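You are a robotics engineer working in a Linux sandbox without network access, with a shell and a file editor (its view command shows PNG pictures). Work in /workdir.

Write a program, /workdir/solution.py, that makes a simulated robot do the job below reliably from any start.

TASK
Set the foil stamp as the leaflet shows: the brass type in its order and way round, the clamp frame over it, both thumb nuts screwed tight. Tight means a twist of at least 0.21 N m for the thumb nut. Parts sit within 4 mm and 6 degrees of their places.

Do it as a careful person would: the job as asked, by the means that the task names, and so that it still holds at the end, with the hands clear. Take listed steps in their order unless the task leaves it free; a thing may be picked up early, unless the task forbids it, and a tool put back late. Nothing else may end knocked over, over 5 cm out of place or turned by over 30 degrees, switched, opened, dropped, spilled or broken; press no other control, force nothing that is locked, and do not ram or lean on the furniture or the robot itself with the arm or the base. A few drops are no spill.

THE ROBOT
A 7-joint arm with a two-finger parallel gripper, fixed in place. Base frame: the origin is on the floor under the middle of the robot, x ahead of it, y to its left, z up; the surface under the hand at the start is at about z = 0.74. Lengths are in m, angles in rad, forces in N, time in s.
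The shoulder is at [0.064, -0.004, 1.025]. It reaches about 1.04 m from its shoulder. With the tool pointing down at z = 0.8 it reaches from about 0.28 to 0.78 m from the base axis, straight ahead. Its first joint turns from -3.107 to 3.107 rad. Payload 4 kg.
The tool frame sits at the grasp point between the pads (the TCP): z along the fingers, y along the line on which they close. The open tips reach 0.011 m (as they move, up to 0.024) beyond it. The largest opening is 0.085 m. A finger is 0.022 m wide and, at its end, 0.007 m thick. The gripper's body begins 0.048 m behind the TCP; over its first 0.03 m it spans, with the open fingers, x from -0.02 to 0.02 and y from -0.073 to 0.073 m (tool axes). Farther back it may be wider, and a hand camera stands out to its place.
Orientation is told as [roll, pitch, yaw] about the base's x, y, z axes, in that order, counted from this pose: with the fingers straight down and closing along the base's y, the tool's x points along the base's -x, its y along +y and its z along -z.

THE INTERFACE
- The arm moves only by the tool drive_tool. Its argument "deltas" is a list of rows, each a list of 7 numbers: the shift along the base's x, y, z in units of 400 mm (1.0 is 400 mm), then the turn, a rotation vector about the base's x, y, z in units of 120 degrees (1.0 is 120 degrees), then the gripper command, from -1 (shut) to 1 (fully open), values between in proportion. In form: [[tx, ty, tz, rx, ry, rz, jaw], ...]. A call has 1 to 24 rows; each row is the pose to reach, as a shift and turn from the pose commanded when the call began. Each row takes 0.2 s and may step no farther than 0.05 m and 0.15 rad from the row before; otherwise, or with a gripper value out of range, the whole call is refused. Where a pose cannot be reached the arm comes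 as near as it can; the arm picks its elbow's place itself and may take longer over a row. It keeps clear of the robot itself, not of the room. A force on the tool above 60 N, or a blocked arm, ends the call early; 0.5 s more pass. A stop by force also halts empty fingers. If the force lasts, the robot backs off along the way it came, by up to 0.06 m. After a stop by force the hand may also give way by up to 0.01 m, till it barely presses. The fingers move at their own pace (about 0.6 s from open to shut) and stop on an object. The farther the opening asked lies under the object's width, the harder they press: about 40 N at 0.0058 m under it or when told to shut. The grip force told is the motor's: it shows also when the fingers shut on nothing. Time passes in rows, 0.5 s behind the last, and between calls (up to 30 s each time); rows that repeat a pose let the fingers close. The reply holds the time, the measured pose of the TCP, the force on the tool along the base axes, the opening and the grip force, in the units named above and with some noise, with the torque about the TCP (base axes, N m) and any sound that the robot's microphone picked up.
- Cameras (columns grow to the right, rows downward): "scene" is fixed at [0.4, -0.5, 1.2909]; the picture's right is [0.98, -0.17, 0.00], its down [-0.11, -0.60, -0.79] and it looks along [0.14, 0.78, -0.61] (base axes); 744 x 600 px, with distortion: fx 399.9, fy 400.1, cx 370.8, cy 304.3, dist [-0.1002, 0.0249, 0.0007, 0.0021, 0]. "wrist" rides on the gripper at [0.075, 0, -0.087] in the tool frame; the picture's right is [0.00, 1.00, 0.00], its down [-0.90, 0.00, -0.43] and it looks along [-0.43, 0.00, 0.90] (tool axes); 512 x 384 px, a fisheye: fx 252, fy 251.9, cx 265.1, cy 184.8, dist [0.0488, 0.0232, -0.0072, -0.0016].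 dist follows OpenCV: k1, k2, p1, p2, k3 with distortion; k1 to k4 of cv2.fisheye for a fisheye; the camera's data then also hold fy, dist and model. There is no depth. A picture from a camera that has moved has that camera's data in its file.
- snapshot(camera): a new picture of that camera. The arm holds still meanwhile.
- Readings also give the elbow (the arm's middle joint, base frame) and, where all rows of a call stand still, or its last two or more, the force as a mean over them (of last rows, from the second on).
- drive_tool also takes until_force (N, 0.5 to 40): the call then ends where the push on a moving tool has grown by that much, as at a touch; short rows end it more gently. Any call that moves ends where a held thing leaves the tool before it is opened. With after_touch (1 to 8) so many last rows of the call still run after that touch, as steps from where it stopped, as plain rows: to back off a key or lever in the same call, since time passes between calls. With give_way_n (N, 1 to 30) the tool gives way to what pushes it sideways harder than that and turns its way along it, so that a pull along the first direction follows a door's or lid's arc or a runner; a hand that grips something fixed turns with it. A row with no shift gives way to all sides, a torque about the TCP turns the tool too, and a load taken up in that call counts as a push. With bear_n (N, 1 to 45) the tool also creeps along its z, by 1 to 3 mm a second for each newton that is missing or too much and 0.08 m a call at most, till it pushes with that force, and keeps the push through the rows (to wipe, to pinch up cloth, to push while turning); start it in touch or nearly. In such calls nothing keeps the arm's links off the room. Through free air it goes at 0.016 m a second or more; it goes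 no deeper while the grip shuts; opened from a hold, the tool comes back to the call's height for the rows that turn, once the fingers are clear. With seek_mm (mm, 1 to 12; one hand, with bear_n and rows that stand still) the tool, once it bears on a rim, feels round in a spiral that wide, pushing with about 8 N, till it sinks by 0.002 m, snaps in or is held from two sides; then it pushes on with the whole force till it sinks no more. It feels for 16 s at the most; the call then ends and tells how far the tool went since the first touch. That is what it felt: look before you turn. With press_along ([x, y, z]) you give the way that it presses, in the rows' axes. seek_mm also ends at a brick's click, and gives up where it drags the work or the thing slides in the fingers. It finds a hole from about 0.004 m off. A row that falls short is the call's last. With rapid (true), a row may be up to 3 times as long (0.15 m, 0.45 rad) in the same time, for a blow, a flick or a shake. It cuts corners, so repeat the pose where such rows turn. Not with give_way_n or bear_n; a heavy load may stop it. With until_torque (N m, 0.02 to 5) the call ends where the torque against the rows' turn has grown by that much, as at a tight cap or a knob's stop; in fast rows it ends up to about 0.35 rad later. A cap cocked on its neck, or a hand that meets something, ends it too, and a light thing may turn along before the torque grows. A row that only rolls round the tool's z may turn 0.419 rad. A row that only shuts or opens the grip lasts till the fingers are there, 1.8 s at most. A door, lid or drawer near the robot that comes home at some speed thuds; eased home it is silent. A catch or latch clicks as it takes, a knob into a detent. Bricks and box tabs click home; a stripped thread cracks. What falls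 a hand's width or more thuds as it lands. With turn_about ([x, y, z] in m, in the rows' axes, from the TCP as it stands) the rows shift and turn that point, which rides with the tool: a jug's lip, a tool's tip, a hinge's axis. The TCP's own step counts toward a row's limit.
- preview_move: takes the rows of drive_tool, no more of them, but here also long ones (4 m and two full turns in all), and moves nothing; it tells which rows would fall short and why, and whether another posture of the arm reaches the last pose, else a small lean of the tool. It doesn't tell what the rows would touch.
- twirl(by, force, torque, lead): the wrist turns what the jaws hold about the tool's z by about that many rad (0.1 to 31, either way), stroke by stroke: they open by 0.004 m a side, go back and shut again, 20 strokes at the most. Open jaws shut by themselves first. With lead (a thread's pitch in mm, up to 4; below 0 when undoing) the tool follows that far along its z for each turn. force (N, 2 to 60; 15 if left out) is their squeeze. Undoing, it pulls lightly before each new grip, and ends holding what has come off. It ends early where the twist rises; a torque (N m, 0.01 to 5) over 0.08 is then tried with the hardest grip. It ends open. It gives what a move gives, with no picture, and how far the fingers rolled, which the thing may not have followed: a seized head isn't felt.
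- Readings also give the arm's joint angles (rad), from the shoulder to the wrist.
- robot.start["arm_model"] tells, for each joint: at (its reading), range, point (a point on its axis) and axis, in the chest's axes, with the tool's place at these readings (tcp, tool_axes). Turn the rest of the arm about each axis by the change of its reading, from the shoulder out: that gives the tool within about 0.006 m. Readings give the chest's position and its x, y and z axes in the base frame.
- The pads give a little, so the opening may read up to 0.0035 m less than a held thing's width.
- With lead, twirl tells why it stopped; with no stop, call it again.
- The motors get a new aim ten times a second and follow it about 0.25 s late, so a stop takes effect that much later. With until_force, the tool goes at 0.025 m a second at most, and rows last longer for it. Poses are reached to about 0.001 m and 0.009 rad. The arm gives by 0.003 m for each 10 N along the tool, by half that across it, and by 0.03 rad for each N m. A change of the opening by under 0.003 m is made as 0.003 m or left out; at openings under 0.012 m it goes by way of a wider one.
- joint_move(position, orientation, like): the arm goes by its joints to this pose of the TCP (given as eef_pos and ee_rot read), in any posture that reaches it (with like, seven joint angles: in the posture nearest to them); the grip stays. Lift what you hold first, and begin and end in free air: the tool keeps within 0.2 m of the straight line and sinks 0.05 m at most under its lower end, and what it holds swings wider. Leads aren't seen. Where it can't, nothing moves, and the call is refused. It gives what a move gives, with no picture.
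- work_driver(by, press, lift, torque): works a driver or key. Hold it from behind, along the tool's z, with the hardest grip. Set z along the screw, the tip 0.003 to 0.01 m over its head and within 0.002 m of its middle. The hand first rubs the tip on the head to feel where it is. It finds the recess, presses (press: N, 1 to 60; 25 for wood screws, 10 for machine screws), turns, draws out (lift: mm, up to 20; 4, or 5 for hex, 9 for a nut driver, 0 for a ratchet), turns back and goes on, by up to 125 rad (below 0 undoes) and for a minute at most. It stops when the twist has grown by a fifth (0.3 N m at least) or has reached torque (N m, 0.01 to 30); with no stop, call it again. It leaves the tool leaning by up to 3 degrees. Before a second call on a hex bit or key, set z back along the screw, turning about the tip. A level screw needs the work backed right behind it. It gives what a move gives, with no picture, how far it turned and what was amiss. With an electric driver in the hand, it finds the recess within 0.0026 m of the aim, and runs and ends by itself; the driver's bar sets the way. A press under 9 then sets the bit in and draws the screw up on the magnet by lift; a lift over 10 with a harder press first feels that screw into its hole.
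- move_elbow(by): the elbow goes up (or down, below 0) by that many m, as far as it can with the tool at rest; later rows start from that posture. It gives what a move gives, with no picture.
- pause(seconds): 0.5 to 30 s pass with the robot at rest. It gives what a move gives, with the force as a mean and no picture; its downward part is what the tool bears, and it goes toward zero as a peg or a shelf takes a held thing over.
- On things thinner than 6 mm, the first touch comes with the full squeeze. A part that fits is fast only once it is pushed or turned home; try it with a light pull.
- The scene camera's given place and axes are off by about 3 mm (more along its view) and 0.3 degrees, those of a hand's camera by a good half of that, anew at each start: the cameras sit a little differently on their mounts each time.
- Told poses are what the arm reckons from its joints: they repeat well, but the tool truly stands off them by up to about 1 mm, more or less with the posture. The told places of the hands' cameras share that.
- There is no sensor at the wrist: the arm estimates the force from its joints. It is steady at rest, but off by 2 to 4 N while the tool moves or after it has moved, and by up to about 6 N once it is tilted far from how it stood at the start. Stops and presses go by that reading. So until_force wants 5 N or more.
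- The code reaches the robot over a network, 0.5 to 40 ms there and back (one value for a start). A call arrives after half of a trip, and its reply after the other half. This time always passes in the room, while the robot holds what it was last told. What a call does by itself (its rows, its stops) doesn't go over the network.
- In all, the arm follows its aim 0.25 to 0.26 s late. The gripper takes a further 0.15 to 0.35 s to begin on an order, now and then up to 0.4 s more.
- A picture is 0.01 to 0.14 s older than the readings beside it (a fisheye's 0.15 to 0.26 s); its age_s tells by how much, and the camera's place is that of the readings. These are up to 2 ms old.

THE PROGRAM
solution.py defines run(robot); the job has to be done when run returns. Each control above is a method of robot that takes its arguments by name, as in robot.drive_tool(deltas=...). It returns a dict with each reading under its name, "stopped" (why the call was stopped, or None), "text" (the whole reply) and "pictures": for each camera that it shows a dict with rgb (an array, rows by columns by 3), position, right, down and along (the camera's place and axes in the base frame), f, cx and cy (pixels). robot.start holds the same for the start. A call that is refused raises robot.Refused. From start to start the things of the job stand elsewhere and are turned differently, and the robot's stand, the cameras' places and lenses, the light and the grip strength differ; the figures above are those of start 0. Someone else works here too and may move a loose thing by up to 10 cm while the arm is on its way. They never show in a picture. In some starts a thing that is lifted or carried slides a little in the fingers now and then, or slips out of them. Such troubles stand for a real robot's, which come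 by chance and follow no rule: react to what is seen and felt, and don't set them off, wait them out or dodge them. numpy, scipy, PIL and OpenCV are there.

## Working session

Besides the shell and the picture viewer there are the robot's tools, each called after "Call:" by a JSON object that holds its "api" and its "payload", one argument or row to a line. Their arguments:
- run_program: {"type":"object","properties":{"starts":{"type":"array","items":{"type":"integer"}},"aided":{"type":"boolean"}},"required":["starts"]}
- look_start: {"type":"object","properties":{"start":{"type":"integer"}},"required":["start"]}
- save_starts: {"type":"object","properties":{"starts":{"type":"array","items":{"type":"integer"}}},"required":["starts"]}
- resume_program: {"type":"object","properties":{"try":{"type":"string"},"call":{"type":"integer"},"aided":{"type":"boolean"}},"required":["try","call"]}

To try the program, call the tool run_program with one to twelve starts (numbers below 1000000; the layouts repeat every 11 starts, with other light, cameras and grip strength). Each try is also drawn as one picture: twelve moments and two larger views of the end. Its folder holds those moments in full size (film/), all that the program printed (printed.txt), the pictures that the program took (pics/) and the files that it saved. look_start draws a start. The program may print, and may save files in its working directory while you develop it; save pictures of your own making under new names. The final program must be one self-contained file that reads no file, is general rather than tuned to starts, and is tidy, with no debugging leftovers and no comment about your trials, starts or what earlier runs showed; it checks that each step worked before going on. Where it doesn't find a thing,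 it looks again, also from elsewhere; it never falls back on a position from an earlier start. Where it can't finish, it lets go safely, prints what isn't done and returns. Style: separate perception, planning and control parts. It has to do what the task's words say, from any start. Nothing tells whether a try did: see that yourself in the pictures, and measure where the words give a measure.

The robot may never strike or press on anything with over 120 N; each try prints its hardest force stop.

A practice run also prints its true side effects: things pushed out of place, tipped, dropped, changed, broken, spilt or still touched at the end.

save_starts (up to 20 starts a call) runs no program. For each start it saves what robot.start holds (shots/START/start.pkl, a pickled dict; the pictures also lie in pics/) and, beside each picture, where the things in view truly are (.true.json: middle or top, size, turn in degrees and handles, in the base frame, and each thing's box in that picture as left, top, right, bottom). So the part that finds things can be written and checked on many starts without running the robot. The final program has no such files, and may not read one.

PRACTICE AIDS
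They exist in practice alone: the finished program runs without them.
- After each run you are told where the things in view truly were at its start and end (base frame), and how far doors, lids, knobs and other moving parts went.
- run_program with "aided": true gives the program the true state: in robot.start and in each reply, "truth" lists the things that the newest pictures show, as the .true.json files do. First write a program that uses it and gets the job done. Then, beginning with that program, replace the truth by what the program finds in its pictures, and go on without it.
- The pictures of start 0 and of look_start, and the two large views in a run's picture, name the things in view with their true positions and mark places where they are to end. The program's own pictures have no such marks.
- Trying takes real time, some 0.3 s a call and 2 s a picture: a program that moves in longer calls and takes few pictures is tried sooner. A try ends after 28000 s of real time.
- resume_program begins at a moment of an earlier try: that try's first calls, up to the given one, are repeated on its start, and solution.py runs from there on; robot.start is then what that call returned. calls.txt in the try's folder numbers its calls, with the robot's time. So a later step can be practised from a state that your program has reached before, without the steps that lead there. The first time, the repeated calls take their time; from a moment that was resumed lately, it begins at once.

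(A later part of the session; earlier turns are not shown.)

```bash
cd /workdir && cat src/70_control.py src/80_job.py
```

```text
# ======================================================================================================
# Control
# ======================================================================================================

class Mishap(Exception):
    """A step did not go as planned."""


class Arm:
    """Moves of the arm and the gripper. Every move starts from the measured pose."""

    def __init__(self, robot):
        self.robot, self.reading = robot, robot.start
        self.kinematics, self.camera = Kinematics(robot.start), HandCamera()
        self.opening = MAX_OPENING
        self.camera.picture(robot.start["pictures"]["wrist"], self.pose, self.gap)

    @property
    def pose(self):
        return Pose(self.reading["eef_pos"], Rotation.from_euler("xyz", self.reading["ee_rot"]).as_matrix() @ TOOL_DOWN)

    @property
    def gap(self):
        return self.reading["finger_gap"]

    @property
    def joints(self):
        return self.reading["joint angles"]

    def call(self, control, **arguments):
        try:
            return getattr(self.robot, control)(**arguments)
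        except self.robot.Refused as refusal:
            raise Mishap(f"{control} was refused: {refusal}") from refusal

    def picture(self):
        """A picture lags behind the readings, so the arm comes to rest first."""
        self.reading = self.call("pause", seconds=0.5)
        return self.camera.picture(self.call("snapshot", camera="wrist")["pictures"]["wrist"], self.pose, self.gap)

    def drive(self, path, **options):
        """Run through the poses, a row each. Tells whether it went on to the end without a stop."""
        origin, jaw = self.pose, 2 * min(self.opening / MAX_OPENING, 1) - 1
        for first in range(0, len(path), 16):
            part = path[first:first + 16]
            rows = [[*(pose.p - origin.p) / 0.4, *turn_vector(pose.R @ origin.R.T) / np.radians(120), jaw] for pose in part]
            self.reading = self.call("drive_tool", deltas=np.array(rows).tolist(), **options)
            if self.reading["stopped"]:
                return False
            origin = part[-1]
            if norm(self.pose.p - origin.p) > 0.015:
                break
        return True

    def line(self, target, stride=0.02, **options):
        return self.drive(straight(self.pose, target, stride), **options)

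    def shift(self, shift, stride=0.02, **options):
        return self.line(self.pose.shifted(shift), stride, **options)

    def set_opening(self, opening):
        self.opening = opening
        self.drive([self.pose])

    def is_at(self, target):
        step = self.pose.step_to(target)
        return norm(step[:3]) < 0.004 and norm(step[3:]) < 0.04

    def rise(self, height=TRAVEL_Z):
        self.shift(Z * max(height - self.pose.p[2], 0))

    def unfold(self, target):
        """By the joints to a pose high above the table, into the posture with the elbow up."""
        self.rise(target.p[2] - 0.04)
        angles = Rotation.from_matrix(target.R @ TOOL_DOWN).as_euler("xyz")
        self.reading = self.call("joint_move", position=target.p.tolist(), orientation=angles.tolist(),
                                 like=self.kinematics.posture(target).tolist())

    def travel(self, target, stride=0.04):
        """Up to a safe height, across, and down to the target."""
        for again in (False, True):
            if again:
                self.unfold(self.kinematics.home(target.p))
            start = self.pose
            height = max(start.p[2], target.p[2], TRAVEL_Z)
            above_start, above_target = (pose.shifted(Z * (height - pose.p[2])) for pose in (start, target))
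            across = self.kinematics.swing(above_start, self.joints, above_target, stride)
            if not self.drive(straight(start, above_start, 0.03) + across + straight(above_target, target, 0.03)):
                raise Mishap(f"the arm was stopped on its way ({self.reading['stopped']})")
            if abs(self.joints[2]) > 0.6:
                self.reading = self.call("move_elbow", by=0.1)
            if self.is_at(target):
                return
        raise Mishap("the arm does not reach a pose")

    def settle(self, target, back, tolerance=0.0003):
        """Close in on a pose, each time from the same side, so that the joints' friction acts alike."""
        for _ in range(4):
            if not self.drive([target.shifted(back)] * 2 + [target.shifted(back / 2), target, target]):
                raise Mishap(f"the arm was stopped while lining up ({self.reading['stopped']})")
            step = target.step_to(self.pose)
            if norm(step[:2]) < tolerance and abs(step[5]) < 0.003:
                break

    def lower(self, target, force=6):
        """Down to a pose and a little beyond, until it touches. Tells how far above the pose it came to rest."""
        if self.pose.p[2] < target.p[2] + 0.009 or self.line(target.shifted(Z * 0.007), until_force=force):
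            self.line(target.shifted(-Z * 0.004), 0.002, until_force=force)
        return self.pose.p[2] - target.p[2]

    def feel_in(self, target):
        """From resting on a rim, feel round for the opening. Tells how far above the pose it ends."""
        self.drive([self.pose] * 3, bear_n=6, seek_mm=2)
        return self.pose.p[2] - target.p[2]

    def twirl(self, angle, torque):
        """Turn a nut clockwise with the fingers. Tells how far they rolled and whether the twist was reached."""
        self.reading = self.call("twirl", by=angle, force=15, torque=torque, lead=1000 * THREAD_PITCH)
        self.opening = self.gap
        return self.reading["fingers rolled"], "twist" in (self.reading["stopped"] or "")


# ======================================================================================================
# The job
# ======================================================================================================

MOST_MISHAPS = 16


class Job:
    """Always does the next thing that is missing, so that after a mishap it can look again and carry on."""

    def __init__(self, robot):
        self.arm = Arm(robot)
        self.scene = Scene()
        self.planner = Planner(self.arm.kinematics, self.arm.camera, self.scene)
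        self.surveys = itertools.cycle(SURVEYS)
        self.held = None
        self.tight = []

    def missing(self):
        """What is still to do, in order, as pairs of a description and the step that does it."""
        steps = [] if self.scene.holder.sure else [("the holder is not found", self.find_holder)]
        steps += [(f"type {letter} is not set", partial(self.set_type, letter)) for letter in self.scene.unset_letters]
        steps += [] if self.scene.has("frame") else [("the clamp frame is not on", self.set_frame)]
        return steps + [("a thumb nut is not tight", partial(self.set_nut, stud))
                        for stud in (STUD_X, -STUD_X) if stud not in self.tight]

    def run(self):
        mishaps = 0
        while self.missing() and mishaps < MOST_MISHAPS:
            try:
                self.free_hand()
                self.missing()[0][1]()
            except Mishap as mishap:
                mishaps += 1
                print(f"Trouble: {mishap}.")
        for last_step in (self.free_hand, self.free_hand, partial(self.arm.rise, 0.95)):
            with suppress(Mishap):
                last_step()
        for description, _ in self.missing():
            print(f"Not done: {description}.")
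        if not self.missing():
            print("The stamp is set and both thumb nuts are tight.")

    # ---- Looking -------------------------------------------------------------------------------------

    def pictures_from(self, tools):
        pictures = []
        for tool in tools:
            self.arm.travel(tool)
            pictures.append(self.arm.picture())
        return pictures

    def look_at(self, point, distance=0.15, skew=0.0):
        return self.pictures_from(self.planner.views(point, distance, skew, self.arm.joints))

    def survey(self):
        """Pictures of the whole table, each time from other places."""
        tools = next(self.surveys)
        self.arm.opening = MAX_OPENING
        self.arm.unfold(tools[0])
        return self.pictures_from(tools)

    def find_holder(self):
        """Find mat and holder, calibrate the camera on them, and note what lies about."""
        overview = self.survey()
        if not self.scene.find_fixtures(overview):
            raise Mishap("the mat or the holder is not to be seen")
        close = self.pictures_from(self.planner.holder_views())
        self.scene.calibrate(self.arm.camera, close)
        self.scene.update(overview + close)

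    def search(self):
        self.scene.loose.clear()
        pictures = self.survey()
        self.scene.find_frame(pictures)
        self.scene.update(pictures)

    def examine(self, thing):
        """Take close pictures of a loose part, and fit it and its neighbours to them."""
        self.arm.opening = MAX_OPENING
        pictures = self.look_at(thing.centre, 0.2 if thing.name == "frame" else 0.15, 0.3 * thing.looks)
        thing.looks += 1
        self.scene.inspect(thing, pictures)

    # ---- Taking up and putting down ------------------------------------------------------------------

    def fetch(self, name):
        """Take up a part, held so that it can go straight to its place."""
        for _ in range(16):
            thing = self.scene.in_the_way() or self.scene.likeliest(name)
            if thing is None:
                self.search()
            elif not thing.sure:
                self.examine(thing)
            else:
                grasp = self.planner.direct_grasp(thing) if thing.name == name else None
                if grasp is None:
                    self.restage(thing)
                elif self.pick(thing, grasp):
                    return
        raise Mishap(f"the part '{name}' was not found or not taken up")

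    def pick(self, thing, grasp):
        """Check from just above that the part still lies there, grip it and lift it."""
        arm = self.arm
        arm.opening = grasp.opening
        arm.travel(back_off(thing.pose @ grasp.hold, HOVER))
        if not self.scene.confirm(thing, arm.picture()) or not self.planner.merit(grasp, thing.pose, thing):
            return False
        tool = thing.pose @ grasp.hold
        arm.line(back_off(tool, 0.028))
        arm.line(tool, until_force=8)
        thing.sure, thing.looks = False, 0
        if norm(arm.pose.p - tool.p) > 0.0025:
            arm.line(back_off(tool, HOVER))
            raise Mishap("the fingers touched something on their way to a part")
        arm.set_opening(0)
        if abs(arm.gap - grasp.width) > 0.003:
            arm.set_opening(grasp.opening)
            arm.line(back_off(tool, HOVER))
            raise Mishap("the fingers did not close on the part as expected")
        self.scene.loose.remove(thing)
        self.held = grasp.taken(thing, tool.local(arm.pose.p))
        self.look_in_hand()
        arm.shift(Z * 0.012, 0.006)
        self.check_grip()
        return True

    def check_grip(self):
        if abs(self.arm.gap - self.held.width) > 0.004:
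            raise Mishap("the part has left the fingers")

    def look_in_hand(self):
        """Update how the part sits in the fingers. Returns the picture and the part as it is now."""
        self.check_grip()
        picture = self.arm.picture()
        part = self.held.update(picture)
        if part is None:
            raise Mishap("the part does not show in the fingers as expected")
        return picture, part

    def drop_claim(self, pose):
        """Count the held part as loose again, at this pose, until a picture tells more."""
        thing, self.held = self.held.thing, None
        thing.pose = pose
        self.scene.loose.append(thing)
        return thing

    def let_go(self):
        opening = self.held.width + 0.008
        thing = self.drop_claim(self.arm.pose @ self.held.hold.inverse())
        self.arm.set_opening(opening)
        self.arm.line(back_off(self.arm.pose, 0.032), 0.012)
        return thing

    def put_down(self, rest):
        self.arm.travel((rest @ self.held.hold).shifted(Z * 0.02), 0.03)
        with suppress(Mishap):
            self.look_in_hand()
        self.check_grip()
        self.arm.lower(rest @ self.held.hold)
        self.let_go()

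    def restage(self, thing):
        """Move a part to a free place on the mat, upright if possible, or move a neighbour that is in the way."""
        for one in [thing] + self.scene.neighbours(thing):
            if not one.sure:
                return self.examine(one)
            plan = self.planner.restaging(one)
            if plan is not None:
                grasp, rest = plan
                return self.put_down(rest) if self.pick(one, grasp) else None
        thing.sure = False
        raise Mishap("there is no safe way to grip a part")

    def free_hand(self):
        """After a mishap: put down what is still held, or note where it was lost."""
        if self.held is None:
            return
        self.arm.set_opening(0)
        if abs(self.arm.gap - self.held.width) < 0.008:
            self.held.width = self.arm.gap
            self.put_down(self.planner.spare_place(self.held, self.arm.pose.p))
        else:
            self.drop_claim(resting(self.held.thing.shape, self.held.thing.pose.R, self.arm.pose.p, MAT_Z))
            self.arm.rise()

    # ---- Fitting the parts ---------------------------------------------------------------------------

    def tool_for(self, place):
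        """The tool's pose when the held part is at a place on the holder."""
        return self.scene.holder.pose @ place @ self.held.hold

    def sight_holder(self):
        """One picture tells how the part sits in the fingers and where the holder is."""
        picture, part = self.look_in_hand()
        if not self.scene.track_holder([picture], [part]):
            raise Mishap("the holder is not where it was")

    def line_up(self, place, height):
        self.arm.settle(self.tool_for(place).shifted(Z * height), self.scene.holder.pose.R @ (-0.004, 0, 0.006))

    def sink(self, place, height, tolerance):
        """Lower the held part from this height into its place, feeling for the opening if it rests on a rim."""
        self.line_up(place, height)
        short = self.arm.lower(self.tool_for(place))
        self.check_grip()
        if short > tolerance and self.arm.feel_in(self.tool_for(place)) > tolerance:
            self.arm.rise()
            raise Mishap(f"the part '{self.held.thing.name}' does not go into its place")

    def set_type(self, letter):
        arm, scene = self.arm, self.scene
        self.fetch(letter)
        entry, place = self.planner.entry(letter), type_place(letter)
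        arm.travel(self.tool_for(entry).shifted(Z * 0.028), 0.03)
        for height in (0.026, 0.007):
            self.sight_holder()
            if not self.planner.can_place(self.tool_for(entry), self.held):
                raise Mishap("the type has slid too far in the fingers")
            if height > 0.02:
                self.line_up(entry, height)
                if not arm.line(self.tool_for(entry).shifted(Z * 0.008), 0.004, until_force=6):
                    raise Mishap("the type touched something above the holder")
        self.sink(entry, 0.007, 0.0025)
        if letter != WORD[-1]:
            arm.shift(Z * 0.0015)
            arm.shift(scene.holder.pose.R @ (place.p - entry.p + 0.0015 * X), 0.001, until_force=5)
        thing = self.let_go()
        scene.add_fitted(thing, place)
        self.verify([arm.picture()], [letter])

    def set_frame(self):
        arm, scene = self.arm, self.scene
        self.verify(self.pictures_from(self.planner.row_views()), WORD)
        self.fetch("frame")
        place = self.planner.frame_place(self.held.thing)
        arm.travel(self.tool_for(place.shifted((0, -0.055, 0.026))), 0.02)
        self.sight_holder()
        arm.travel(self.tool_for(place).shifted(Z * 0.026), 0.02)
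        self.look_in_hand()
        self.sink(place, 0.021, 0.004)
        scene.add_fitted(self.let_go(), place)
        self.verify(self.pictures_from(self.planner.row_views()), ["frame"])

    def set_nut(self, stud):
        arm, scene = self.arm, self.scene
        if scene.nut_on(stud) is None:
            self.fetch("nut")
            place = self.planner.nut_place(stud, self.held)
            arm.travel(self.tool_for(place).shifted(Z * 0.022), 0.03)
            self.sight_holder()
            self.sink(place, 0.008, 0.002)
            scene.add_fitted(self.drop_claim(scene.holder.pose @ place), place)
        else:
            arm.opening = 2 * NUT_RADIUS + 0.014
            arm.travel(self.planner.nut_grip(stud, scene.nut_on(stud).pose.p[2]).shifted(Z * HOVER))
        reached = self.screw_down(stud)
        arm.rise()
        if not scene.measure_nut(stud, self.look_at(scene.holder.pose((stud, 0, STUD_TOP)))) or not reached:
            raise Mishap("the thumb nut is not down tight")
        self.tight.append(stud)

    def screw_down(self, stud):
        """Run the nut down until the twist has risen twice in a row, then nip it up."""
        height, stops = self.scene.nut_on(stud).pose.p[2], 0
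        for _ in range(9):
            if self.arm.opening:
                self.arm.line(self.planner.nut_grip(stud, height, self.arm.pose), 0.008, until_force=8)
            if stops == 2:
                self.arm.twirl(0.8, 2 * TIGHT_TWIST)
                return True
            rolled, stopped = self.arm.twirl(12, 1.5 * TIGHT_TWIST)
            height = max(NUT_SEAT, height - rolled / TAU * THREAD_PITCH)
            stops = stops + 1 if stopped else 0
        return False

    def verify(self, pictures, names):
        """Check in pictures that fitted parts sit in their places."""
        if not self.scene.track_holder(pictures):
            raise Mishap("the holder is not where it was")
        for name in names:
            if not self.scene.measure_fitted(name, pictures):
                raise Mishap(f"the part '{name}' does not sit in its place")


def run(robot):
    Job(robot).run()
```

```bash
cd /workdir && cat dev/log.py dev/replay.py dev/off.py dev/vis.py dev/build.sh dev/ed.py; ls runs
```

```text
# ---- development only: recorder and trace ----
import pickle, time as _time, traceback as _tb
np.set_printoptions(suppress=True,precision=2,linewidth=200)
TR=[]; STATE={}
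def tr(*a):
    rec=STATE.get('rec'); TR.append(f"[{rec.n if rec else 0} t={rec.t if rec else 0:.0f}] "+' '.join(str(x) for x in a))
def _pack(r):
    r=dict(r); r['pictures']={k:{**v,'rgb':None} for k,v in r.get('pictures',{}).items() if k=='wrist'}
    return r
class Recorder:
    def __init__(s,robot):
        s.robot=robot; s.start=robot.start; s.Refused=robot.Refused; s.log=[('start',{},_pack(robot.start))]; s.n=0; s.t=0; s.truth=robot.start.get('truth')
    def __getattr__(s,name):
        def f(**k):
            try: r=getattr(s.robot,name)(**k)
            except s.robot.Refused as e:
                s.log.append((name,k,str(e))); raise
            s.log.append((name,k,_pack(r) if name=='snapshot' else {**r,'pictures':{}})); s.n+=1; s.t=r.get('time',s.t)
            if name=='snapshot': s.truth=r.get('truth')
            if r.get('stopped') and 'until_force' not in k: tr('STOP',name,r['stopped'])
            for key in r:
                if 'sound' in key or 'hear' in key: tr('SOUND',r[key])
            if name in('move_elbow','joint_move') or 'seek_mm' in k: tr(name,'seek' if 'seek_mm' in k else '',r['joint angles'],r['stopped'])
            return r
        return f
def _true(name,pose,shape):
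    t=STATE['rec'].truth
    if not t: return ''
    c=pose(shape.centre+(Z*.00135 if name in WORD or name=='brass' else 0)); key={'frame':'frame','nut':'nut','brass':'brass'}.get(name,f'brass {name.lower()} ')
    t=[x for x in t if key in x['name']]
    if not t: return 'notruth'
    t=min(t,key=lambda x:norm(c-x['centre']))
    return f"err{np.round((c-t['centre'])*1e3,1)} yaw{(np.degrees(pose.yaw)-t['yaw']+90)%180-90 if name!='nut' else 0:.1f} tilt{np.degrees(pose.tilt):.0f}/{t['tilt']}"
def _th(t): return f"{t.name}{'' if t.sure else '?'}({t.centre[0]*1e3:.0f},{t.centre[1]*1e3:.0f}{',t%d'%np.degrees(t.pose.tilt) if t.pose.tilt>.01 else ''})"
def _wrap(owner,name,after,before=None):
    g=owner if isinstance(owner,dict) else None
    f=g[name] if g else getattr(owner,name)
    def w(*a,**k):
        pre=before(*a,**k) if before else None
        try: r=f(*a,**k)
        except Mishap as e:
            if not getattr(e,'seen',0): tr('MISHAP',name,e); e.seen=1
            raise
        if after:
            m=after(r,pre,*a,**k)
            if m: tr(name,m)
        return r
    if g: g[name]=w
    else: setattr(owner,name,w)
def _st(step): return "d[%.1f %.1f %.1f]r[%.1f %.1f %.1f]"%(*step[:3]*1e3,*np.degrees(step[3:]))
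_wrap(Job,'find_holder',lambda r,p,j:f"holder {j.scene.holder.pose.p*1e3} {np.degrees(j.scene.holder.pose.yaw):.2f} {j.scene.holder.sure} cam {_st(Pose().step_to(j.arm.camera.correction))} "+' '.join(map(_th,j.scene.loose)))
_wrap(Job,'search',lambda r,p,j:' '.join(map(_th,j.scene.loose)))
_wrap(Job,'examine',lambda r,p,j,t:f"{p} -> {_th(t) if t in j.scene.loose else 'GONE'} {_true(t.name,t.pose,t.shape)}"+('' if t.sure and t in j.scene.loose else ' | '+' '.join(map(_th,j.scene.loose))),lambda j,t:_th(t))
_wrap(Scene,'confirm',lambda r,p,s,t,pic:f"{t.name} {r} {_st(p.step_to(t.pose))} sup {edge_support(t.shape,t.pose,[pic]):.2f} {_true(t.name,t.pose,t.shape)}",lambda s,t,pic:t.pose)
_wrap(Job,'pick',lambda r,p,j,t,g:f"{t.name} {r} lean {np.degrees(lean_of(j.arm.pose)):.0f} gap {j.arm.gap} grip {j.arm.reading['grasp_force']} q{j.arm.joints}")
_wrap(Job,'look_in_hand',lambda r,p,j:f"{r[1].name} {_st(p.inverse().step_to(j.held.hold.inverse()))} free {_st(j.held.seen.step_to(j.held.fit(r[0])))} bias {_st(j.held.hold.inverse().step_to(j.held.seen))} sup {edge_support(r[1].shape,r[1].pose,[r[0]]):.2f} {_true(r[1].name,r[1].pose,r[1].shape)}",lambda j:j.held.hold)
_wrap(Scene,'track_holder',lambda r,p,s,ps,cover=():f"{r} {_st(p.step_to(s.holder.pose))} sup {edge_support(HOLDER,s.holder.pose,ps,list(cover)+s.loose+s.fitted_things):.2f}",lambda s,*a:s.holder.pose)
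_wrap(Arm,'lower',lambda r,p,a,t,**k:f"{r*1e3:.1f} {_st(t.step_to(a.pose))} F{a.reading['force']}")
_wrap(Arm,'feel_in',lambda r,p,a,t:f"{r*1e3:.1f} {_st(t.step_to(a.pose))}")
_wrap(Arm,'twirl',lambda r,p,a,x,t:f"{x} {t:.2f} -> {r} z {a.pose.p[2]:.4f} {a.reading['stopped']}")
_wrap(Scene,'measure_fitted',lambda r,p,s,n,ps:f"{n} {r} "+(f"{([q for q in s.fitted if q.name==n][0].pose.p-(type_place(n).p if n in WORD else 0))[:2]*1e3}" if r else ''))
_wrap(Scene,'measure_nut',lambda r,p,s,st,ps:f"{r} {s.nut_on(st).pose.p[2]*1e3 if s.nut_on(st) else None} "+str([(t['foot_top_z'],t['yaw']) for t in STATE['rec'].truth or [] if 'nut' in t['name']]))
_wrap(Job,'put_down',lambda r,p,j,rest:f"at {rest.p*1e3} tilt {np.degrees(rest.tilt):.0f}")
_wrap(Planner,'can_place',lambda r,p,pl,t,g:None if r else f"ease {pl.ease(t):.2f} "+str([(_th(x),round(hand_gap(t,g.width,x)*1e3,1)) for x in pl.scene.things if hand_gap(t,g.width,x)<.003]))
for _n in ('fetch','restage','set_type','set_frame','set_nut','free_hand','sink','verify','sight_holder'): _wrap(Job,_n,None)
for _n in ('travel','settle','call'): _wrap(Arm,_n,None)
def run(robot):
    rec=STATE['rec']=Recorder(robot); t0=_time.process_time()
    try:
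        STATE['job']=job=Job(rec); job.run()
    except Exception:
        tr(_tb.format_exc()); print(_tb.format_exc()[-600:])
    finally:
        tr('cpu',round(_time.process_time()-t0))
        if not STATE.get('replay'):
            open('trace.txt','w').write('\n'.join(TR)+'\n'); pickle.dump(rec.log,open('log.pkl','wb'))

MOST_MISHAPS=5
import pickle, cv2, numpy as np, sys, glob, os, types
def load_code(run=None):
    src=open(f'{run}/solution.py').read() if run else open('/workdir/dev/sol.py').read()+open('/workdir/dev/log.py').read()
    m=types.ModuleType('S'); sys.modules['S']=m; exec(compile(src,'S.py','exec'),m.__dict__); m.STATE['replay']=1; return m
class Stop(BaseException): pass
class Fake:
    class Refused(Exception): pass
    def __init__(s,run,until=10**9):
        s.run=run; s.log=pickle.load(open(run+'/log.pkl','rb')); s.i=0; s.until=until
        s.files=sorted(glob.glob(run+'/pics/*_wrist.png')); s.k=0; s.start=s.fill(s.log[0][2])
    def fill(s,r):
        if r['pictures']:
            r=dict(r); r['pictures']={'wrist':{**r['pictures']['wrist'],'rgb':cv2.imread(s.files[s.k])[...,::-1]}}; s.k+=1
        return r
    def __getattr__(s,name):
        def f(**k):
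            s.i+=1
            if s.i>s.until or s.i>=len(s.log): raise Stop('end')
            n,kk,r=s.log[s.i]
            if n!=name: raise Stop(f'diverged at {s.i}: {name} vs {n}')
            if isinstance(r,str): raise s.Refused(r)
            return s.fill(r)
        return f
def replay(run,until=10**9,own=True,hook=None):
    """returns module, job; all pictures are in module.PICS by call number"""
    m=load_code(run if own else None); m.PICS={}
    f=m.Arm.picture
    def picture(a):
        p=f(a); m.PICS[m.STATE['rec'].n]=p; return p
    m.Arm.picture=picture
    if hook: hook(m)
    try: m.run(Fake(run,until))
    except Stop as e: m.tr(e)
    return m,m.STATE['job']
import pickle, numpy as np, cv2, time, os, glob
import sol
from sol import *
import vis
np.set_printoptions(suppress=True,precision=2,linewidth=170)
s_,c_=0.4303,0.9027
MOUNT=Pose([0.075,0.0001,-0.0876],np.array([[0,1,0],[-c_,0,-s_],[-s_,0,c_]]).T)
def pic(cam,f,opening=0.085):
    d=vis.load(f); told=Pose(d['position'],vis.axes(d).T)
    return cam.picture(d,told@MOUNT.inverse(),opening)
class T:
    def __init__(s,shape,pose): s.shape,s.pose=shape,pose
def overlay(p,shape,pose,half=50,zoom=2.5,at=None):
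    c=p.project(pose(shape.centre) if at is None else at); o=np.round(c).astype(int)-half
    im=cv2.copyMakeBorder(p.rgb,400,400,400,400,0); o=np.clip(o,-390,600); im=im[o[1]+400:o[1]+400+2*half,o[0]+400:o[0]+400+2*half]
    im=vis.gam(np.clip(cv2.resize(im,None,fx=zoom,fy=zoom,interpolation=cv2.INTER_CUBIC),0,255),0.7).copy()
    m=match_edges(p,shape,pose,3)
    for q in ((p.project(m.points)-o+0.5)*zoom-0.5):
        x,y=int(round(q[0])),int(round(q[1]))
        if 0<=x<im.shape[1]-1 and 0<=y<im.shape[0]-1: im[y:y+2,x:x+2]=(255,0,0)
    return im
def load_run(s):
    d=f'/workdir/runs/006_start{s}'; tr=pickle.load(open(d+'/truth.pkl','rb')); cam=HandCamera()
    ps=[pic(cam,f'{d}/h{i}.pkl') for i in range(6)]
    H=T(HOLDER,flat_pose([*tr['type holder']['centre'][:2],.748],-np.pi/2)); F=T(FRAME,flat_pose([*tr['clamp frame']['centre'][:2],.756],-np.pi/2))
    calibrate(cam,[H,F],ps,(12,8,5,3,2,2)); return d,tr,cam,H,F
RUNS=[0,2,3,4,5,6,7,9,10,30]
import numpy as np, cv2, pickle
def load(f,cam='wrist'):
    r=pickle.load(open(f,'rb')); return r['pictures'][cam]
def axes(c):
    M=np.array([c['right'],c['down'],c['along']],float); u,s,v=np.linalg.svd(M); return u@v
def project(c,P):
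    X=(np.asarray(P,float)-c['position'])@axes(c).T
    k=c['dist']
    if c['model']=='fisheye':
        r=np.hypot(X[...,0],X[...,1])+1e-12; t=np.arctan2(r,X[...,2]); t2=t*t
        s=t*(1+t2*(k[0]+t2*(k[1]+t2*(k[2]+t2*k[3]))))/r
        x,y=X[...,0]*s,X[...,1]*s
    else:
        a,b=X[...,0]/X[...,2],X[...,1]/X[...,2]; r2=a*a+b*b; g=1+r2*(k[0]+r2*(k[1]+r2*k[4]))
        x=a*g+2*k[2]*a*b+k[3]*(r2+2*a*a); y=b*g+k[2]*(r2+2*b*b)+2*k[3]*a*b
    return np.stack([c['f']*x+c['cx'],c['fy']*y+c['cy']],-1)
def rect(c,o,u,v,hw,hh,res):
    a=np.arange(-hw,hw+1e-9,res); b=np.arange(hh,-hh-1e-9,-res)
    P=np.asarray(o)+a[None,:,None]*np.asarray(u)+b[:,None,None]*np.asarray(v)
    uv=project(c,P).astype(np.float32)
    return cv2.remap(c['rgb'],uv[...,0],uv[...,1],cv2.INTER_CUBIC)
def save(f,im): cv2.imwrite(f,np.ascontiguousarray(im[...,::-1]))
def grid(ims,n):
    ims=list(ims)
    while len(ims)%n: ims.append(np.zeros_like(ims[0]))
    return np.vstack([np.hstack(ims[i:i+n]) for i in range(0,len(ims),n)])
def gam(im,g=0.6): return (255*(im/255.)**g).astype(np.uint8)
#!/bin/bash
cd /workdir
python3 - "$@" <<'PY'
import glob,sys
s=''.join(open(f).read() for f in sorted(glob.glob('src/[0-9]*.py')))
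s=s.replace('#GLYPHS\n',open('src/glyphs.txt').read())
open('dev/sol.py','w').write(s)
if len(sys.argv)>1:
    extra=''.join(open(f).read() for f in sys.argv[1:] if f!='final')
    open('solution.py','w').write(s+extra)
PY
def sub(p,*pairs):
    p=[f for f in __import__('glob').glob('/workdir/src/*')+__import__('glob').glob('/workdir/dev/*') if f.split('/')[-1].startswith(p)][0]
    s=open(p).read()
    for a,b in zip(pairs[::2],pairs[1::2]):
        if isinstance(a,tuple):
            assert s.count(a[0])==1,(p,a,s.count(a[0])); i=s.index(a[0]); j=s.index(a[1],i+1); s=s[:i]+b+s[j:]
        else:
            assert s.count(a)==1,(p,a,s.count(a)); s=s.replace(a,b)
    open(p,'w').write(s)
002_start8
003_start8
004_start8
005_start19
006_start0
006_start1
006_start10
006_start2
006_start3
006_start30
006_start4
006_start5
006_start6
006_start7
006_start9
007_start7
008_start7
009_start7
010_start7
011_start7
012_start7
013_start2
013_start7
014_start2
014_start7
015_start0
015_start3
015_start4
015_start5
015_start8
015_start9
```

```bash
cd /workdir && tail -n 45 runs/015_start8/trace.txt | cut -c1-260; echo ------; cat runs/015_start5/trace.txt | cut -c1-260 | head -30
```

```text
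[333 t=456] track_holder True d[-0.2 -0.2 0.0]r[0.0 0.0 -0.2] sup 0.91
[340 t=465] look_in_hand heart d[-0.0 -0.0 0.0]r[-0.0 -0.0 0.1] free d[-0.2 -0.0 0.2]r[-0.0 0.2 0.0] bias d[-0.3 0.0 1.0]r[-0.1 -0.8 -0.3] sup 0.85 err[-0.3 -0.4  0. ] yaw-0.1 tilt0/0
[340 t=465] track_holder True d[0.2 0.4 -0.0]r[0.0 -0.0 0.0] sup 0.93
[345 t=473] lower 0.4 d[0.2 0.3 -0.4]r[-0.5 0.1 0.1] F[-0.5, 0.3, -1.0]
[349 t=476] track_holder True d[-0.2 -0.5 -0.0]r[0.0 0.0 -0.2] sup 0.93
[349 t=476] measure_fitted heart True [-0.75  0.75]
[357 t=492] track_holder True d[-0.0 0.5 0.0]r[0.0 0.0 0.3] sup 0.89
[357 t=492] measure_fitted B True [ 0.08 -0.11]
[357 t=492] measure_fitted A True [ 0.87 -0.09]
[357 t=492] measure_fitted K True [ 0.43 -0.55]
[357 t=492] measure_fitted E True [0.26 0.49]
[357 t=492] measure_fitted R True [0.3  0.29]
[357 t=492] measure_fitted Y True [-0.52 -0.05]
[357 t=492] measure_fitted heart True [-0.83  0.32]
[361 t=500] confirm frame True d[-0.3 -0.0 0.0]r[0.0 -0.0 -0.1] sup 0.80 err[-0.9 -0.2  0.6] yaw-0.1 tilt0/0
[366 t=505] look_in_hand frame d[-0.4 0.3 -0.0]r[-0.0 -0.0 0.1] free d[-0.0 0.0 -0.1]r[-0.0 0.0 0.0] bias d[-0.0 -0.1 -0.6]r[-0.0 0.2 -0.0] sup 0.71 err[-1.5 -0.2  0. ] yaw-0.1 tilt0/0
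[367 t=506] pick frame True lean 0 gap 0.0479 grip 23.5 q[0.274, 0.745, 0.428, 1.749, -0.428, 0.744, -1.199]
[370 t=509] look_in_hand frame d[0.6 -0.4 -0.0]r[0.0 0.0 -0.1] free d[0.6 -0.2 -0.1]r[0.0 0.2 -0.0] bias d[-0.6 0.3 -0.6]r[-0.0 0.2 0.0] sup 0.73 err[-0.8  0.1  0. ] yaw-0.1 tilt0/0
[370 t=509] track_holder True d[0.0 0.3 0.0]r[0.0 -0.0 -0.2] sup 0.97
[373 t=511] look_in_hand frame d[-0.2 0.0 -0.0]r[-0.0 -0.0 -0.1] free d[0.3 -0.1 -0.6]r[-0.0 -0.0 -0.0] bias d[-0.4 0.2 -0.6]r[-0.0 0.2 0.1] sup 0.72 err[-0.5 -0.6  0.6] yaw-0.2 tilt0/0
[378 t=519] lower 0.5 d[0.4 -0.8 -0.5]r[0.0 0.1 -0.0] F[2.1, -0.9, 2.8]
[387 t=531] track_holder True d[0.0 -0.2 0.0]r[-0.0 0.0 0.1] sup 0.95
[387 t=531] measure_fitted frame False 
[387 t=531] MISHAP verify the part 'frame' does not sit in its place
[395 t=547] track_holder True d[-0.0 -0.0 0.0]r[0.0 0.0 -0.0] sup 0.95
[395 t=547] measure_fitted B True [-0.6  -1.23]
[395 t=547] measure_fitted A True [ 0.75 -0.21]
[395 t=547] measure_fitted K True [-0.34 -0.5 ]
[395 t=547] measure_fitted E True [0.86 1.51]
[395 t=547] measure_fitted R True [-0.01  0.35]
[395 t=547] measure_fitted Y True [-1.18 -1.09]
[395 t=547] measure_fitted heart True [-1.18  0.84]
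[404 t=558] examine frame?(642,0) -> frame(642,-0,t2) err[-0.7 -0.2  0.1] yaw-0.1 tilt3/0
[407 t=562] confirm frame True d[-0.1 -0.2 -0.2]r[0.1 0.2 0.0] sup 0.72 err[-0.5 -0.3 -0.1] yaw-0.0 tilt2/0
[412 t=568] MISHAP pick the fingers did not close on the part as expected
[419 t=578] track_holder True d[-0.0 1.3 -0.0]r[-0.0 -0.0 0.3] sup 0.59
[419 t=578] measure_fitted B False 
[419 t=578] MISHAP verify the part 'B' does not sit in its place
[428 t=591] examine B?(642,-70) -> GONE err[-6.1  0.4  0.3] yaw0.2 tilt0/0 | nut?(474,-374) nut?(362,-271) frame?(643,-0,t2) A(647,-47,t4) E?(644,-4) Y?(642,39) heart?(643,66)
[432 t=599] confirm A True d[-0.1 -0.1 0.0]r[0.1 -0.0 -0.1] sup 0.72 err[-0.9  0.3  0.5] yaw0.3 tilt4/0
[435 t=603] MISHAP pick the fingers touched something on their way to a part
[444 t=618] examine A?(647,-47,t4) -> A(647,-48,t1) err[-0.6 -0.9  0.5] yaw0.2 tilt1/0
[448 t=626] confirm A True d[-0.1 -0.1 0.0]r[0.0 -0.0 0.1] sup 0.72 err[-0.7 -0.8  0.5] yaw0.4 tilt1/0
[451 t=630] MISHAP pick the fingers touched something on their way to a part
[452 t=631] cpu 25
------
[2 t=6] joint_move  [0.56, 0.625, -0.023, 1.215, -0.168, 1.199, 1.047] None
[11 t=21] move_elbow  [0.703, 0.527, 0.532, 1.449, -0.065, 1.274, -1.777] None
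[34 t=57] move_elbow  [0.131, 0.798, 0.063, 1.513, 0.328, 0.885, -1.873] None
[42 t=66] find_holder holder [641.83 -99.77 748.  ] -89.99 True cam d[0.1 3.1 -0.9]r[-0.0 0.0 0.0] frame(537,-100) A?(728,-70) brass?(714,276) K?(736,-367) heart?(597,90) Y?(626,229) E?(547,282) R?(614,-358) nut?(508,-440) nut?(544,-490) nut?(545,-182) nut?(56
[54 t=86] examine brass?(714,276) -> brass(719,276,t90) err[-0.3  0.3  0.2] yaw-2.9 tilt91/90
[63 t=103] examine A?(728,-70) -> A(727,-70) err[-0.1 -0.   0.3] yaw-0.3 tilt0/0
[66 t=109] confirm A True d[0.1 0.0 0.0]r[-0.0 -0.0 0.0] sup 0.90 err[-0.2  0.   0.3] yaw-0.3 tilt0/0
[71 t=113] look_in_hand A d[-0.0 0.3 0.0]r[-0.0 -0.0 0.0] free d[-0.1 0.0 0.1]r[-0.0 0.0 0.0] bias d[-0.3 -0.1 0.8]r[-0.1 -0.7 -0.0] sup 0.90 err[-0.3 -0.1  0.4] yaw0.1 tilt0/0
[72 t=114] pick A True lean 0 gap 0.024 grip 22.1 q[-0.145, 1.117, -0.115, 0.815, 0.115, 1.218, -0.243]
[75 t=119] look_in_hand A d[0.0 0.0 -0.0]r[-0.0 -0.0 -0.1] free d[0.7 0.0 -0.9]r[-0.0 -0.1 -0.0] bias d[-0.3 -0.1 0.8]r[-0.1 -0.7 0.1] sup 0.92 err[-0.   0.5  0.1] yaw-0.1 tilt0/0
[77 t=122] lower -0.1 d[0.5 -0.4 0.1]r[-0.1 0.1 0.0] F[-1.3, 1.1, -0.5]
[79 t=124] put_down at [521.92 122.84 748.  ] tilt 0
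[88 t=139] examine R?(614,-358) -> R(612,-359) err[-0.1 -0.   0.2] yaw-0.7 tilt0/0
[91 t=145] confirm R True d[0.1 0.1 0.0]r[0.0 0.0 0.3] sup 0.93 err[0.1 0.1 0.2] yaw-0.4 tilt0/0
[96 t=150] look_in_hand R d[0.0 -0.3 0.0]r[0.0 0.0 0.1] free d[0.0 -0.0 0.1]r[0.0 0.0 -0.0] bias d[-0.2 0.0 0.2]r[0.1 0.8 -0.1] sup 0.90 err[ 0.1 -0.2  0.2] yaw-0.3 tilt0/0
[97 t=150] pick R True lean 0 gap 0.024 grip 21.9 q[-0.604, 1.072, -0.063, 0.918, 0.058, 1.148, 0.23]
[100 t=154] look_in_hand R d[-0.0 -0.0 0.0]r[0.0 0.0 0.0] free d[-0.1 -0.0 -0.0]r[0.0 0.2 -0.0] bias d[-0.2 0.1 0.2]r[0.1 0.8 -0.1] sup 0.92 err[ 0.5 -0.1  0.9] yaw-0.1 tilt0/0
[102 t=157] lower 0.1 d[0.4 -0.2 -0.1]r[0.2 0.1 -0.2] F[-0.4, 1.9, 1.1]
[104 t=160] put_down at [ 523.16 -297.16  748.  ] tilt 0
[104 t=160] MISHAP restage there is no safe way to grip a part
[116 t=178] examine brass?(719,276,t90) -> brass(718,276,t89) err[-0.4  0.4 -0. ] yaw-3.6 tilt90/90
[116 t=178] MISHAP restage there is no safe way to grip a part
[126 t=196] move_elbow  [0.365, 1.126, -0.061, 0.78, 0.063, 1.119, 2.157] None
[128 t=197] examine brass?(718,276,t89) -> brass?(718,276,t89) err[-0.4  0.4 -0. ] yaw-3.6 tilt90/90 | frame(537,-100) brass?(718,276,t89) K?(736,-367) heart?(597,90) Y?(626,229) E?(547,282) nut?(508,-440) nut?(544,-490) nut?(545,-182) nut?(562,-10) A?(522,122
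[137 t=215] move_elbow  [-0.457, 1.152, 0.098, 0.712, -0.101, 1.042, -1.536] None
[139 t=216] examine K?(736,-367) -> K(736,-367) err[-0.1  0.2  0.2] yaw-0.4 tilt0/0
[147 t=231] move_elbow  [0.024, 0.819, -0.215, 1.463, 0.204, 0.878, 1.426] None
[149 t=232] examine heart?(597,90) -> heart(597,89) err[-0.1  0.1  0.3] yaw-0.1 tilt0/0
[158 t=247] examine Y?(626,229) -> Y(626,228) err[-0.1  0.2  0.3] yaw0.0 tilt0/0
[169 t=262] examine E?(547,282) -> E(550,283) err[-0.3 -0.5  0.2] yaw0.1 tilt0/0
```

```bash
cd /workdir && cat runs/015_start9/trace.txt | cut -c1-230 | tail -n 50; ls runs/015_start9; 
```

```text
[425 t=589] measure_fitted A True [ 0.49 -0.21]
[425 t=589] measure_fitted K True [0.43 0.14]
[425 t=589] measure_fitted E True [-0.3   0.16]
[425 t=589] measure_fitted R True [0.33 0.75]
[425 t=589] measure_fitted Y True [-0.55  0.6 ]
[425 t=589] measure_fitted heart True [-0.22  0.62]
[429 t=598] confirm frame True d[-0.1 0.2 -0.0]r[-0.0 0.0 -0.1] sup 0.78 err[-0.2 -0.3  0.4] yaw-0.0 tilt0/0
[434 t=603] look_in_hand frame d[0.1 0.4 0.0]r[-0.0 0.0 0.3] free d[-0.0 0.0 -0.1]r[-0.0 0.1 0.0] bias d[-0.0 -0.1 -0.0]r[-0.0 0.5 -0.1] sup 0.72 err[-0.5 -0.2  0.3] yaw-0.1 tilt0/0
[435 t=604] pick frame True lean 0 gap 0.048 grip 27.1 q[0.382, 0.846, 0.503, 1.545, -0.492, 0.881, -1.279]
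[438 t=607] look_in_hand frame d[0.5 -0.2 0.0]r[0.0 0.0 -0.1] free d[0.5 -0.1 0.1]r[0.0 0.1 -0.0] bias d[-0.5 0.1 -0.0]r[-0.0 0.5 0.0] sup 0.70 err[ 0.3  0.  -0.8] yaw-0.2 tilt0/1
[438 t=607] track_holder True d[-0.0 0.0 -0.0]r[-0.0 0.0 0.0] sup 0.98
[441 t=610] look_in_hand frame d[-0.3 0.0 -0.0]r[0.0 0.0 -0.0] free d[0.2 -0.1 -0.3]r[0.0 -0.1 -0.1] bias d[-0.2 0.1 -0.0]r[-0.0 0.5 0.1] sup 0.72 err[-0.3  0.1 -0. ] yaw-0.2 tilt0/0
[447 t=619] lower 0.4 d[0.2 -0.1 -0.4]r[-0.0 0.1 0.2] F[-1.1, -1.1, 2.1]
[456 t=631] track_holder True d[0.0 0.1 0.0]r[0.0 -0.0 -0.1] sup 0.95
[456 t=631] measure_fitted frame True [0.15 0.73]
[464 t=645] move_elbow  [-0.08, 0.702, 0.23, 1.717, -0.22, 0.747, -1.403] None
[466 t=646] examine nut?(524,-119) -> nut(523,-119) err[0.2 0.1 0.2] yaw0.0 tilt0/0
[470 t=652] confirm nut True d[-0.3 -0.3 -0.0]r[-0.0 -0.0 -0.0] sup 0.83 err[-0.1 -0.3  0.2] yaw0.0 tilt0/0
[475 t=656] look_in_hand nut d[0.2 0.1 -0.0]r[0.0 0.0 -0.0] free d[0.2 0.0 -0.2]r[-0.0 -0.2 -0.0] bias d[0.2 -0.0 -0.3]r[-0.0 0.1 -0.0] sup 0.77 err[-0.1 -0.5  0.2] yaw0.0 tilt0/1
[476 t=658] pick nut True lean 0 gap 0.0275 grip 26.8 q[-0.403, 0.747, -0.23, 1.717, 0.244, 0.707, 0.042]
[478 t=663] move_elbow  [-0.147, 0.981, -0.089, 1.012, 0.082, 1.15, 1.634] None
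[480 t=664] look_in_hand nut d[0.1 -0.0 -0.0]r[0.0 0.0 0.0] free d[0.7 0.0 -0.7]r[0.0 -0.4 0.0] bias d[0.2 0.0 -0.3]r[-0.0 0.1 -0.0] sup 0.70 err[ 0.5 -0.7 -0.3] yaw0.0 tilt0/1
[480 t=664] track_holder True d[0.0 0.2 0.0]r[-0.0 -0.0 -0.1] sup 0.97
[483 t=669] lower -0.0 d[-0.2 -0.2 0.0]r[-0.1 0.0 -0.0] F[0.4, -0.2, 0.9]
[484 t=718] twirl 12 0.32 -> (12.008, False) z 0.7987 None
[486 t=778] twirl 12 0.32 -> (12.008, False) z 0.7943 None
[488 t=828] twirl 12 0.32 -> (12.008, False) z 0.7926 None
[490 t=854] STOP twirl the twist at the wrist rose to the torque asked for
[490 t=854] twirl 12 0.32 -> (1.728, True) z 0.7914 the twist at the wrist rose to the torque asked for
[492 t=891] STOP twirl the twist at the wrist rose to the torque asked for
[492 t=891] twirl 12 0.32 -> (2.478, True) z 0.7933 the twist at the wrist rose to the torque asked for
[494 t=899] twirl 0.8 0.42 -> (0.803, False) z 0.7930 None
[504 t=912] measure_nut True 18.4 [([0.74, 0.752], 61.0), ([0.766, 0.779], -153.0)]
[515 t=927] examine nut?(452,-39) -> nut(450,-40) err[ 0.4 -0.8  0.2] yaw0.0 tilt0/0
[518 t=930] confirm nut True d[-0.0 0.6 -0.0]r[-0.0 0.0 -0.0] sup 0.77 err[ 0.4 -0.2  0.2] yaw0.0 tilt0/0
[523 t=935] look_in_hand nut d[0.1 0.1 -0.0]r[-0.0 0.0 -0.0] free d[0.0 0.0 -0.0]r[-0.0 -0.0 -0.0] bias d[0.0 -0.0 -0.1]r[-0.0 0.1 -0.0] sup 0.82 err[0.6 0.2 0.4] yaw0.0 tilt0/1
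[524 t=936] pick nut True lean 0 gap 0.028 grip 26.8 q[0.264, 0.668, 0.52, 2.049, -0.599, 0.572, -1.415]
[527 t=940] look_in_hand nut d[0.0 -0.0 -0.0]r[0.0 0.0 -0.0] free d[0.6 0.0 -0.6]r[0.0 -0.7 0.0] bias d[0.0 0.0 -0.1]r[-0.0 0.1 -0.0] sup 0.76 err[ 0.6  0.3 -0.2] yaw0.0 tilt0/1
[527 t=940] track_holder True d[-0.0 -0.0 0.0]r[0.0 0.0 -0.0] sup 0.96
[531 t=947] lower -0.0 d[-0.2 0.1 0.0]r[-0.2 0.2 -0.1] F[-1.3, -1.5, 1.5]
[532 t=1005] twirl 12 0.32 -> (12.008, False) z 0.7969 None
[534 t=1065] twirl 12 0.32 -> (12.008, False) z 0.7952 None
[536 t=1124] twirl 12 0.32 -> (12.008, False) z 0.7931 None
[538 t=1142] STOP twirl the twist at the wrist rose to the torque asked for
[538 t=1142] twirl 12 0.32 -> (1.972, True) z 0.7929 the twist at the wrist rose to the torque asked for
[540 t=1212] STOP twirl the twist at the wrist rose to the torque asked for
[540 t=1212] twirl 12 0.32 -> (8.901, True) z 0.7921 the twist at the wrist rose to the torque asked for
[542 t=1220] twirl 0.8 0.42 -> (0.803, False) z 0.7920 None
[552 t=1232] measure_nut True 18.43434928407725 [([0.766, 0.779], 67.0), ([0.766, 0.779], -153.0)]
[553 t=1235] cpu 26
calls.txt
film
film.png
log.pkl
pics
printed.txt
solution.py
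trace.txt
```

```bash
cd /workdir && grep -n -B6 -A8 -E "feel_in|MISHAP" runs/015_start0/trace.txt | cut -c1-230 | head -90
```

```text
9-[65 t=99] look_in_hand B d[-0.2 0.0 -0.0]r[0.0 -0.0 0.0] free d[0.5 0.0 -0.9]r[-0.0 0.1 0.0] bias d[0.8 -0.0 -0.3]r[0.0 -1.0 -0.0] sup 0.86 err[0.3 0.5 1.1] yaw-0.4 tilt0/0
10-[65 t=99] track_holder True d[-0.1 -0.2 0.0]r[0.0 -0.0 -0.0] sup 0.87
11-[72 t=108] look_in_hand B d[0.0 0.0 -0.0]r[0.0 -0.0 -0.1] free d[0.1 0.0 -0.7]r[0.0 0.6 -0.0] bias d[0.8 -0.0 -0.3]r[0.0 -1.0 0.1] sup 0.90 err[-0.   0.5  0.6] yaw-0.2 tilt0/0
12-[72 t=108] track_holder True d[0.1 -0.1 0.0]r[0.0 -0.0 0.0] sup 0.86
13-[77 t=116] lower 2.8 d[-0.2 0.4 -2.8]r[0.0 0.2 -0.3] F[-1.0, 2.1, -0.3]
14-[78 t=133] drive_tool seek [-0.094, 0.925, -0.304, 1.304, 0.304, 0.955, 1.295] None
15:[78 t=133] feel_in 2.6 d[0.2 -0.5 -2.6]r[-0.2 -0.3 0.4]
16:[79 t=134] MISHAP sink the part 'B' does not go into its place
17-[85 t=144] look_in_hand B d[0.5 -0.0 -3.0]r[-0.0 1.1 -0.0] free d[0.2 -0.0 -0.3]r[-0.0 0.1 -0.0] bias d[0.6 0.0 -0.3]r[0.0 -1.0 0.1] sup 0.90 err[0.7 0.5 0.2] yaw0.2 tilt1/1
18-[87 t=147] lower -0.5 d[-0.4 -0.6 0.6]r[0.1 0.1 0.2] F[-1.2, 0.5, 1.5]
19-[89 t=149] put_down at [ 601.38 -100.68  748.  ] tilt 0
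20-[98 t=161] examine B?(602,-101) -> B(602,-100) err[-0.   0.7  0.3] yaw0.2 tilt0/0
21-[102 t=170] confirm B True d[0.1 -0.2 -0.0]r[0.0 -0.0 -0.2] sup 0.86 err[0.2 0.7 0.3] yaw-0.1 tilt0/0
22-[107 t=174] look_in_hand B d[-0.6 -0.1 -0.0]r[0.0 0.0 -0.1] free d[0.1 -0.0 -0.2]r[0.0 -0.0 -0.0] bias d[1.0 0.0 -1.2]r[0.0 -0.4 0.0] sup 0.90 err[0.5 0.3 0.5] yaw-0.2 tilt0/0
23-[108 t=176] pick B True lean 0 gap 0.0241 grip 39.7 q[0.112, 0.883, 0.543, 1.463, -0.517, 0.935, -1.52]
24-[113 t=185] look_in_hand B d[-0.0 0.0 -0.0]r[0.0 -0.0 -0.0] free d[0.2 0.0 -0.1]r[0.0 -0.3 -0.0] bias d[1.0 -0.0 -1.2]r[0.0 -0.4 0.1] sup 0.85 err[0.5 0.1 0.5] yaw0.1 tilt0/0
25-[113 t=185] track_holder True d[-0.4 -1.2 0.0]r[0.0 -0.0 -0.6] sup 0.88
26-[120 t=194] look_in_hand B d[-0.0 0.0 -0.0]r[0.0 -0.0 -0.0] free d[-0.2 0.0 0.1]r[0.0 0.2 -0.0] bias d[1.1 -0.0 -1.2]r[0.0 -0.4 0.1] sup 0.90 err[0.1 0.6 0.8] yaw-0.5 tilt0/0
27-[120 t=194] track_holder True d[0.4 -0.0 0.0]r[0.0 -0.0 0.0] sup 0.86
28-[125 t=202] lower 3.7 d[0.2 0.8 -3.7]r[0.1 -0.2 0.1] F[-0.3, 0.1, 1.1]
29-[126 t=219] drive_tool seek [-0.117, 0.935, -0.34, 1.29, 0.332, 0.976, 1.272] None
30:[126 t=219] feel_in 3.6 d[-0.3 2.0 -3.6]r[0.2 -0.1 0.6]
31:[127 t=220] MISHAP sink the part 'B' does not go into its place
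32-[133 t=230] look_in_hand B d[-0.1 -0.0 -3.9]r[0.0 0.9 0.0] free d[0.4 -0.0 -0.6]r[0.0 0.1 -0.0] bias d[1.1 0.0 -1.2]r[0.0 -0.4 0.1] sup 0.83 err[-0.1  0.4  0.6] yaw0.2 tilt1/1
33-[135 t=233] lower -0.1 d[-0.5 -0.0 0.1]r[-0.3 -0.0 0.1] F[-1.7, 0.7, 0.7]
34-[137 t=235] put_down at [ 601.38 -100.68  748.  ] tilt 0
35-[146 t=247] examine B?(602,-100) -> B(602,-100) err[-0.2  0.   0.3] yaw0.4 tilt0/0
36-[150 t=256] confirm B True d[-0.1 -0.1 -0.0]r[0.0 -0.0 -0.1] sup 0.87 err[-0.2 -0.1  0.3] yaw0.3 tilt0/0
37-[155 t=260] look_in_hand B d[-0.2 -0.1 -0.0]r[0.0 0.0 0.1] free d[0.2 -0.0 -0.2]r[0.0 -0.0 -0.0] bias d[1.1 -0.0 -1.2]r[0.0 -0.4 -0.1] sup 0.90 err[-0.1  0.   0.3] yaw0.5 tilt0/0
38-[156 t=262] pick B True lean 0 gap 0.0241 grip 39.5 q[0.098, 0.883, 0.518, 1.452, -0.492, 0.944, -1.529]
39-[161 t=271] look_in_hand B d[-0.1 -0.1 -1.9]r[-0.0 -0.0 -0.0] free d[0.1 -0.0 -0.2]r[-0.0 0.0 0.0] bias d[1.1 0.0 -1.2]r[0.0 -0.4 -0.1] sup 0.87 err[0.  0.6 0.5] yaw0.3 tilt0/1
```

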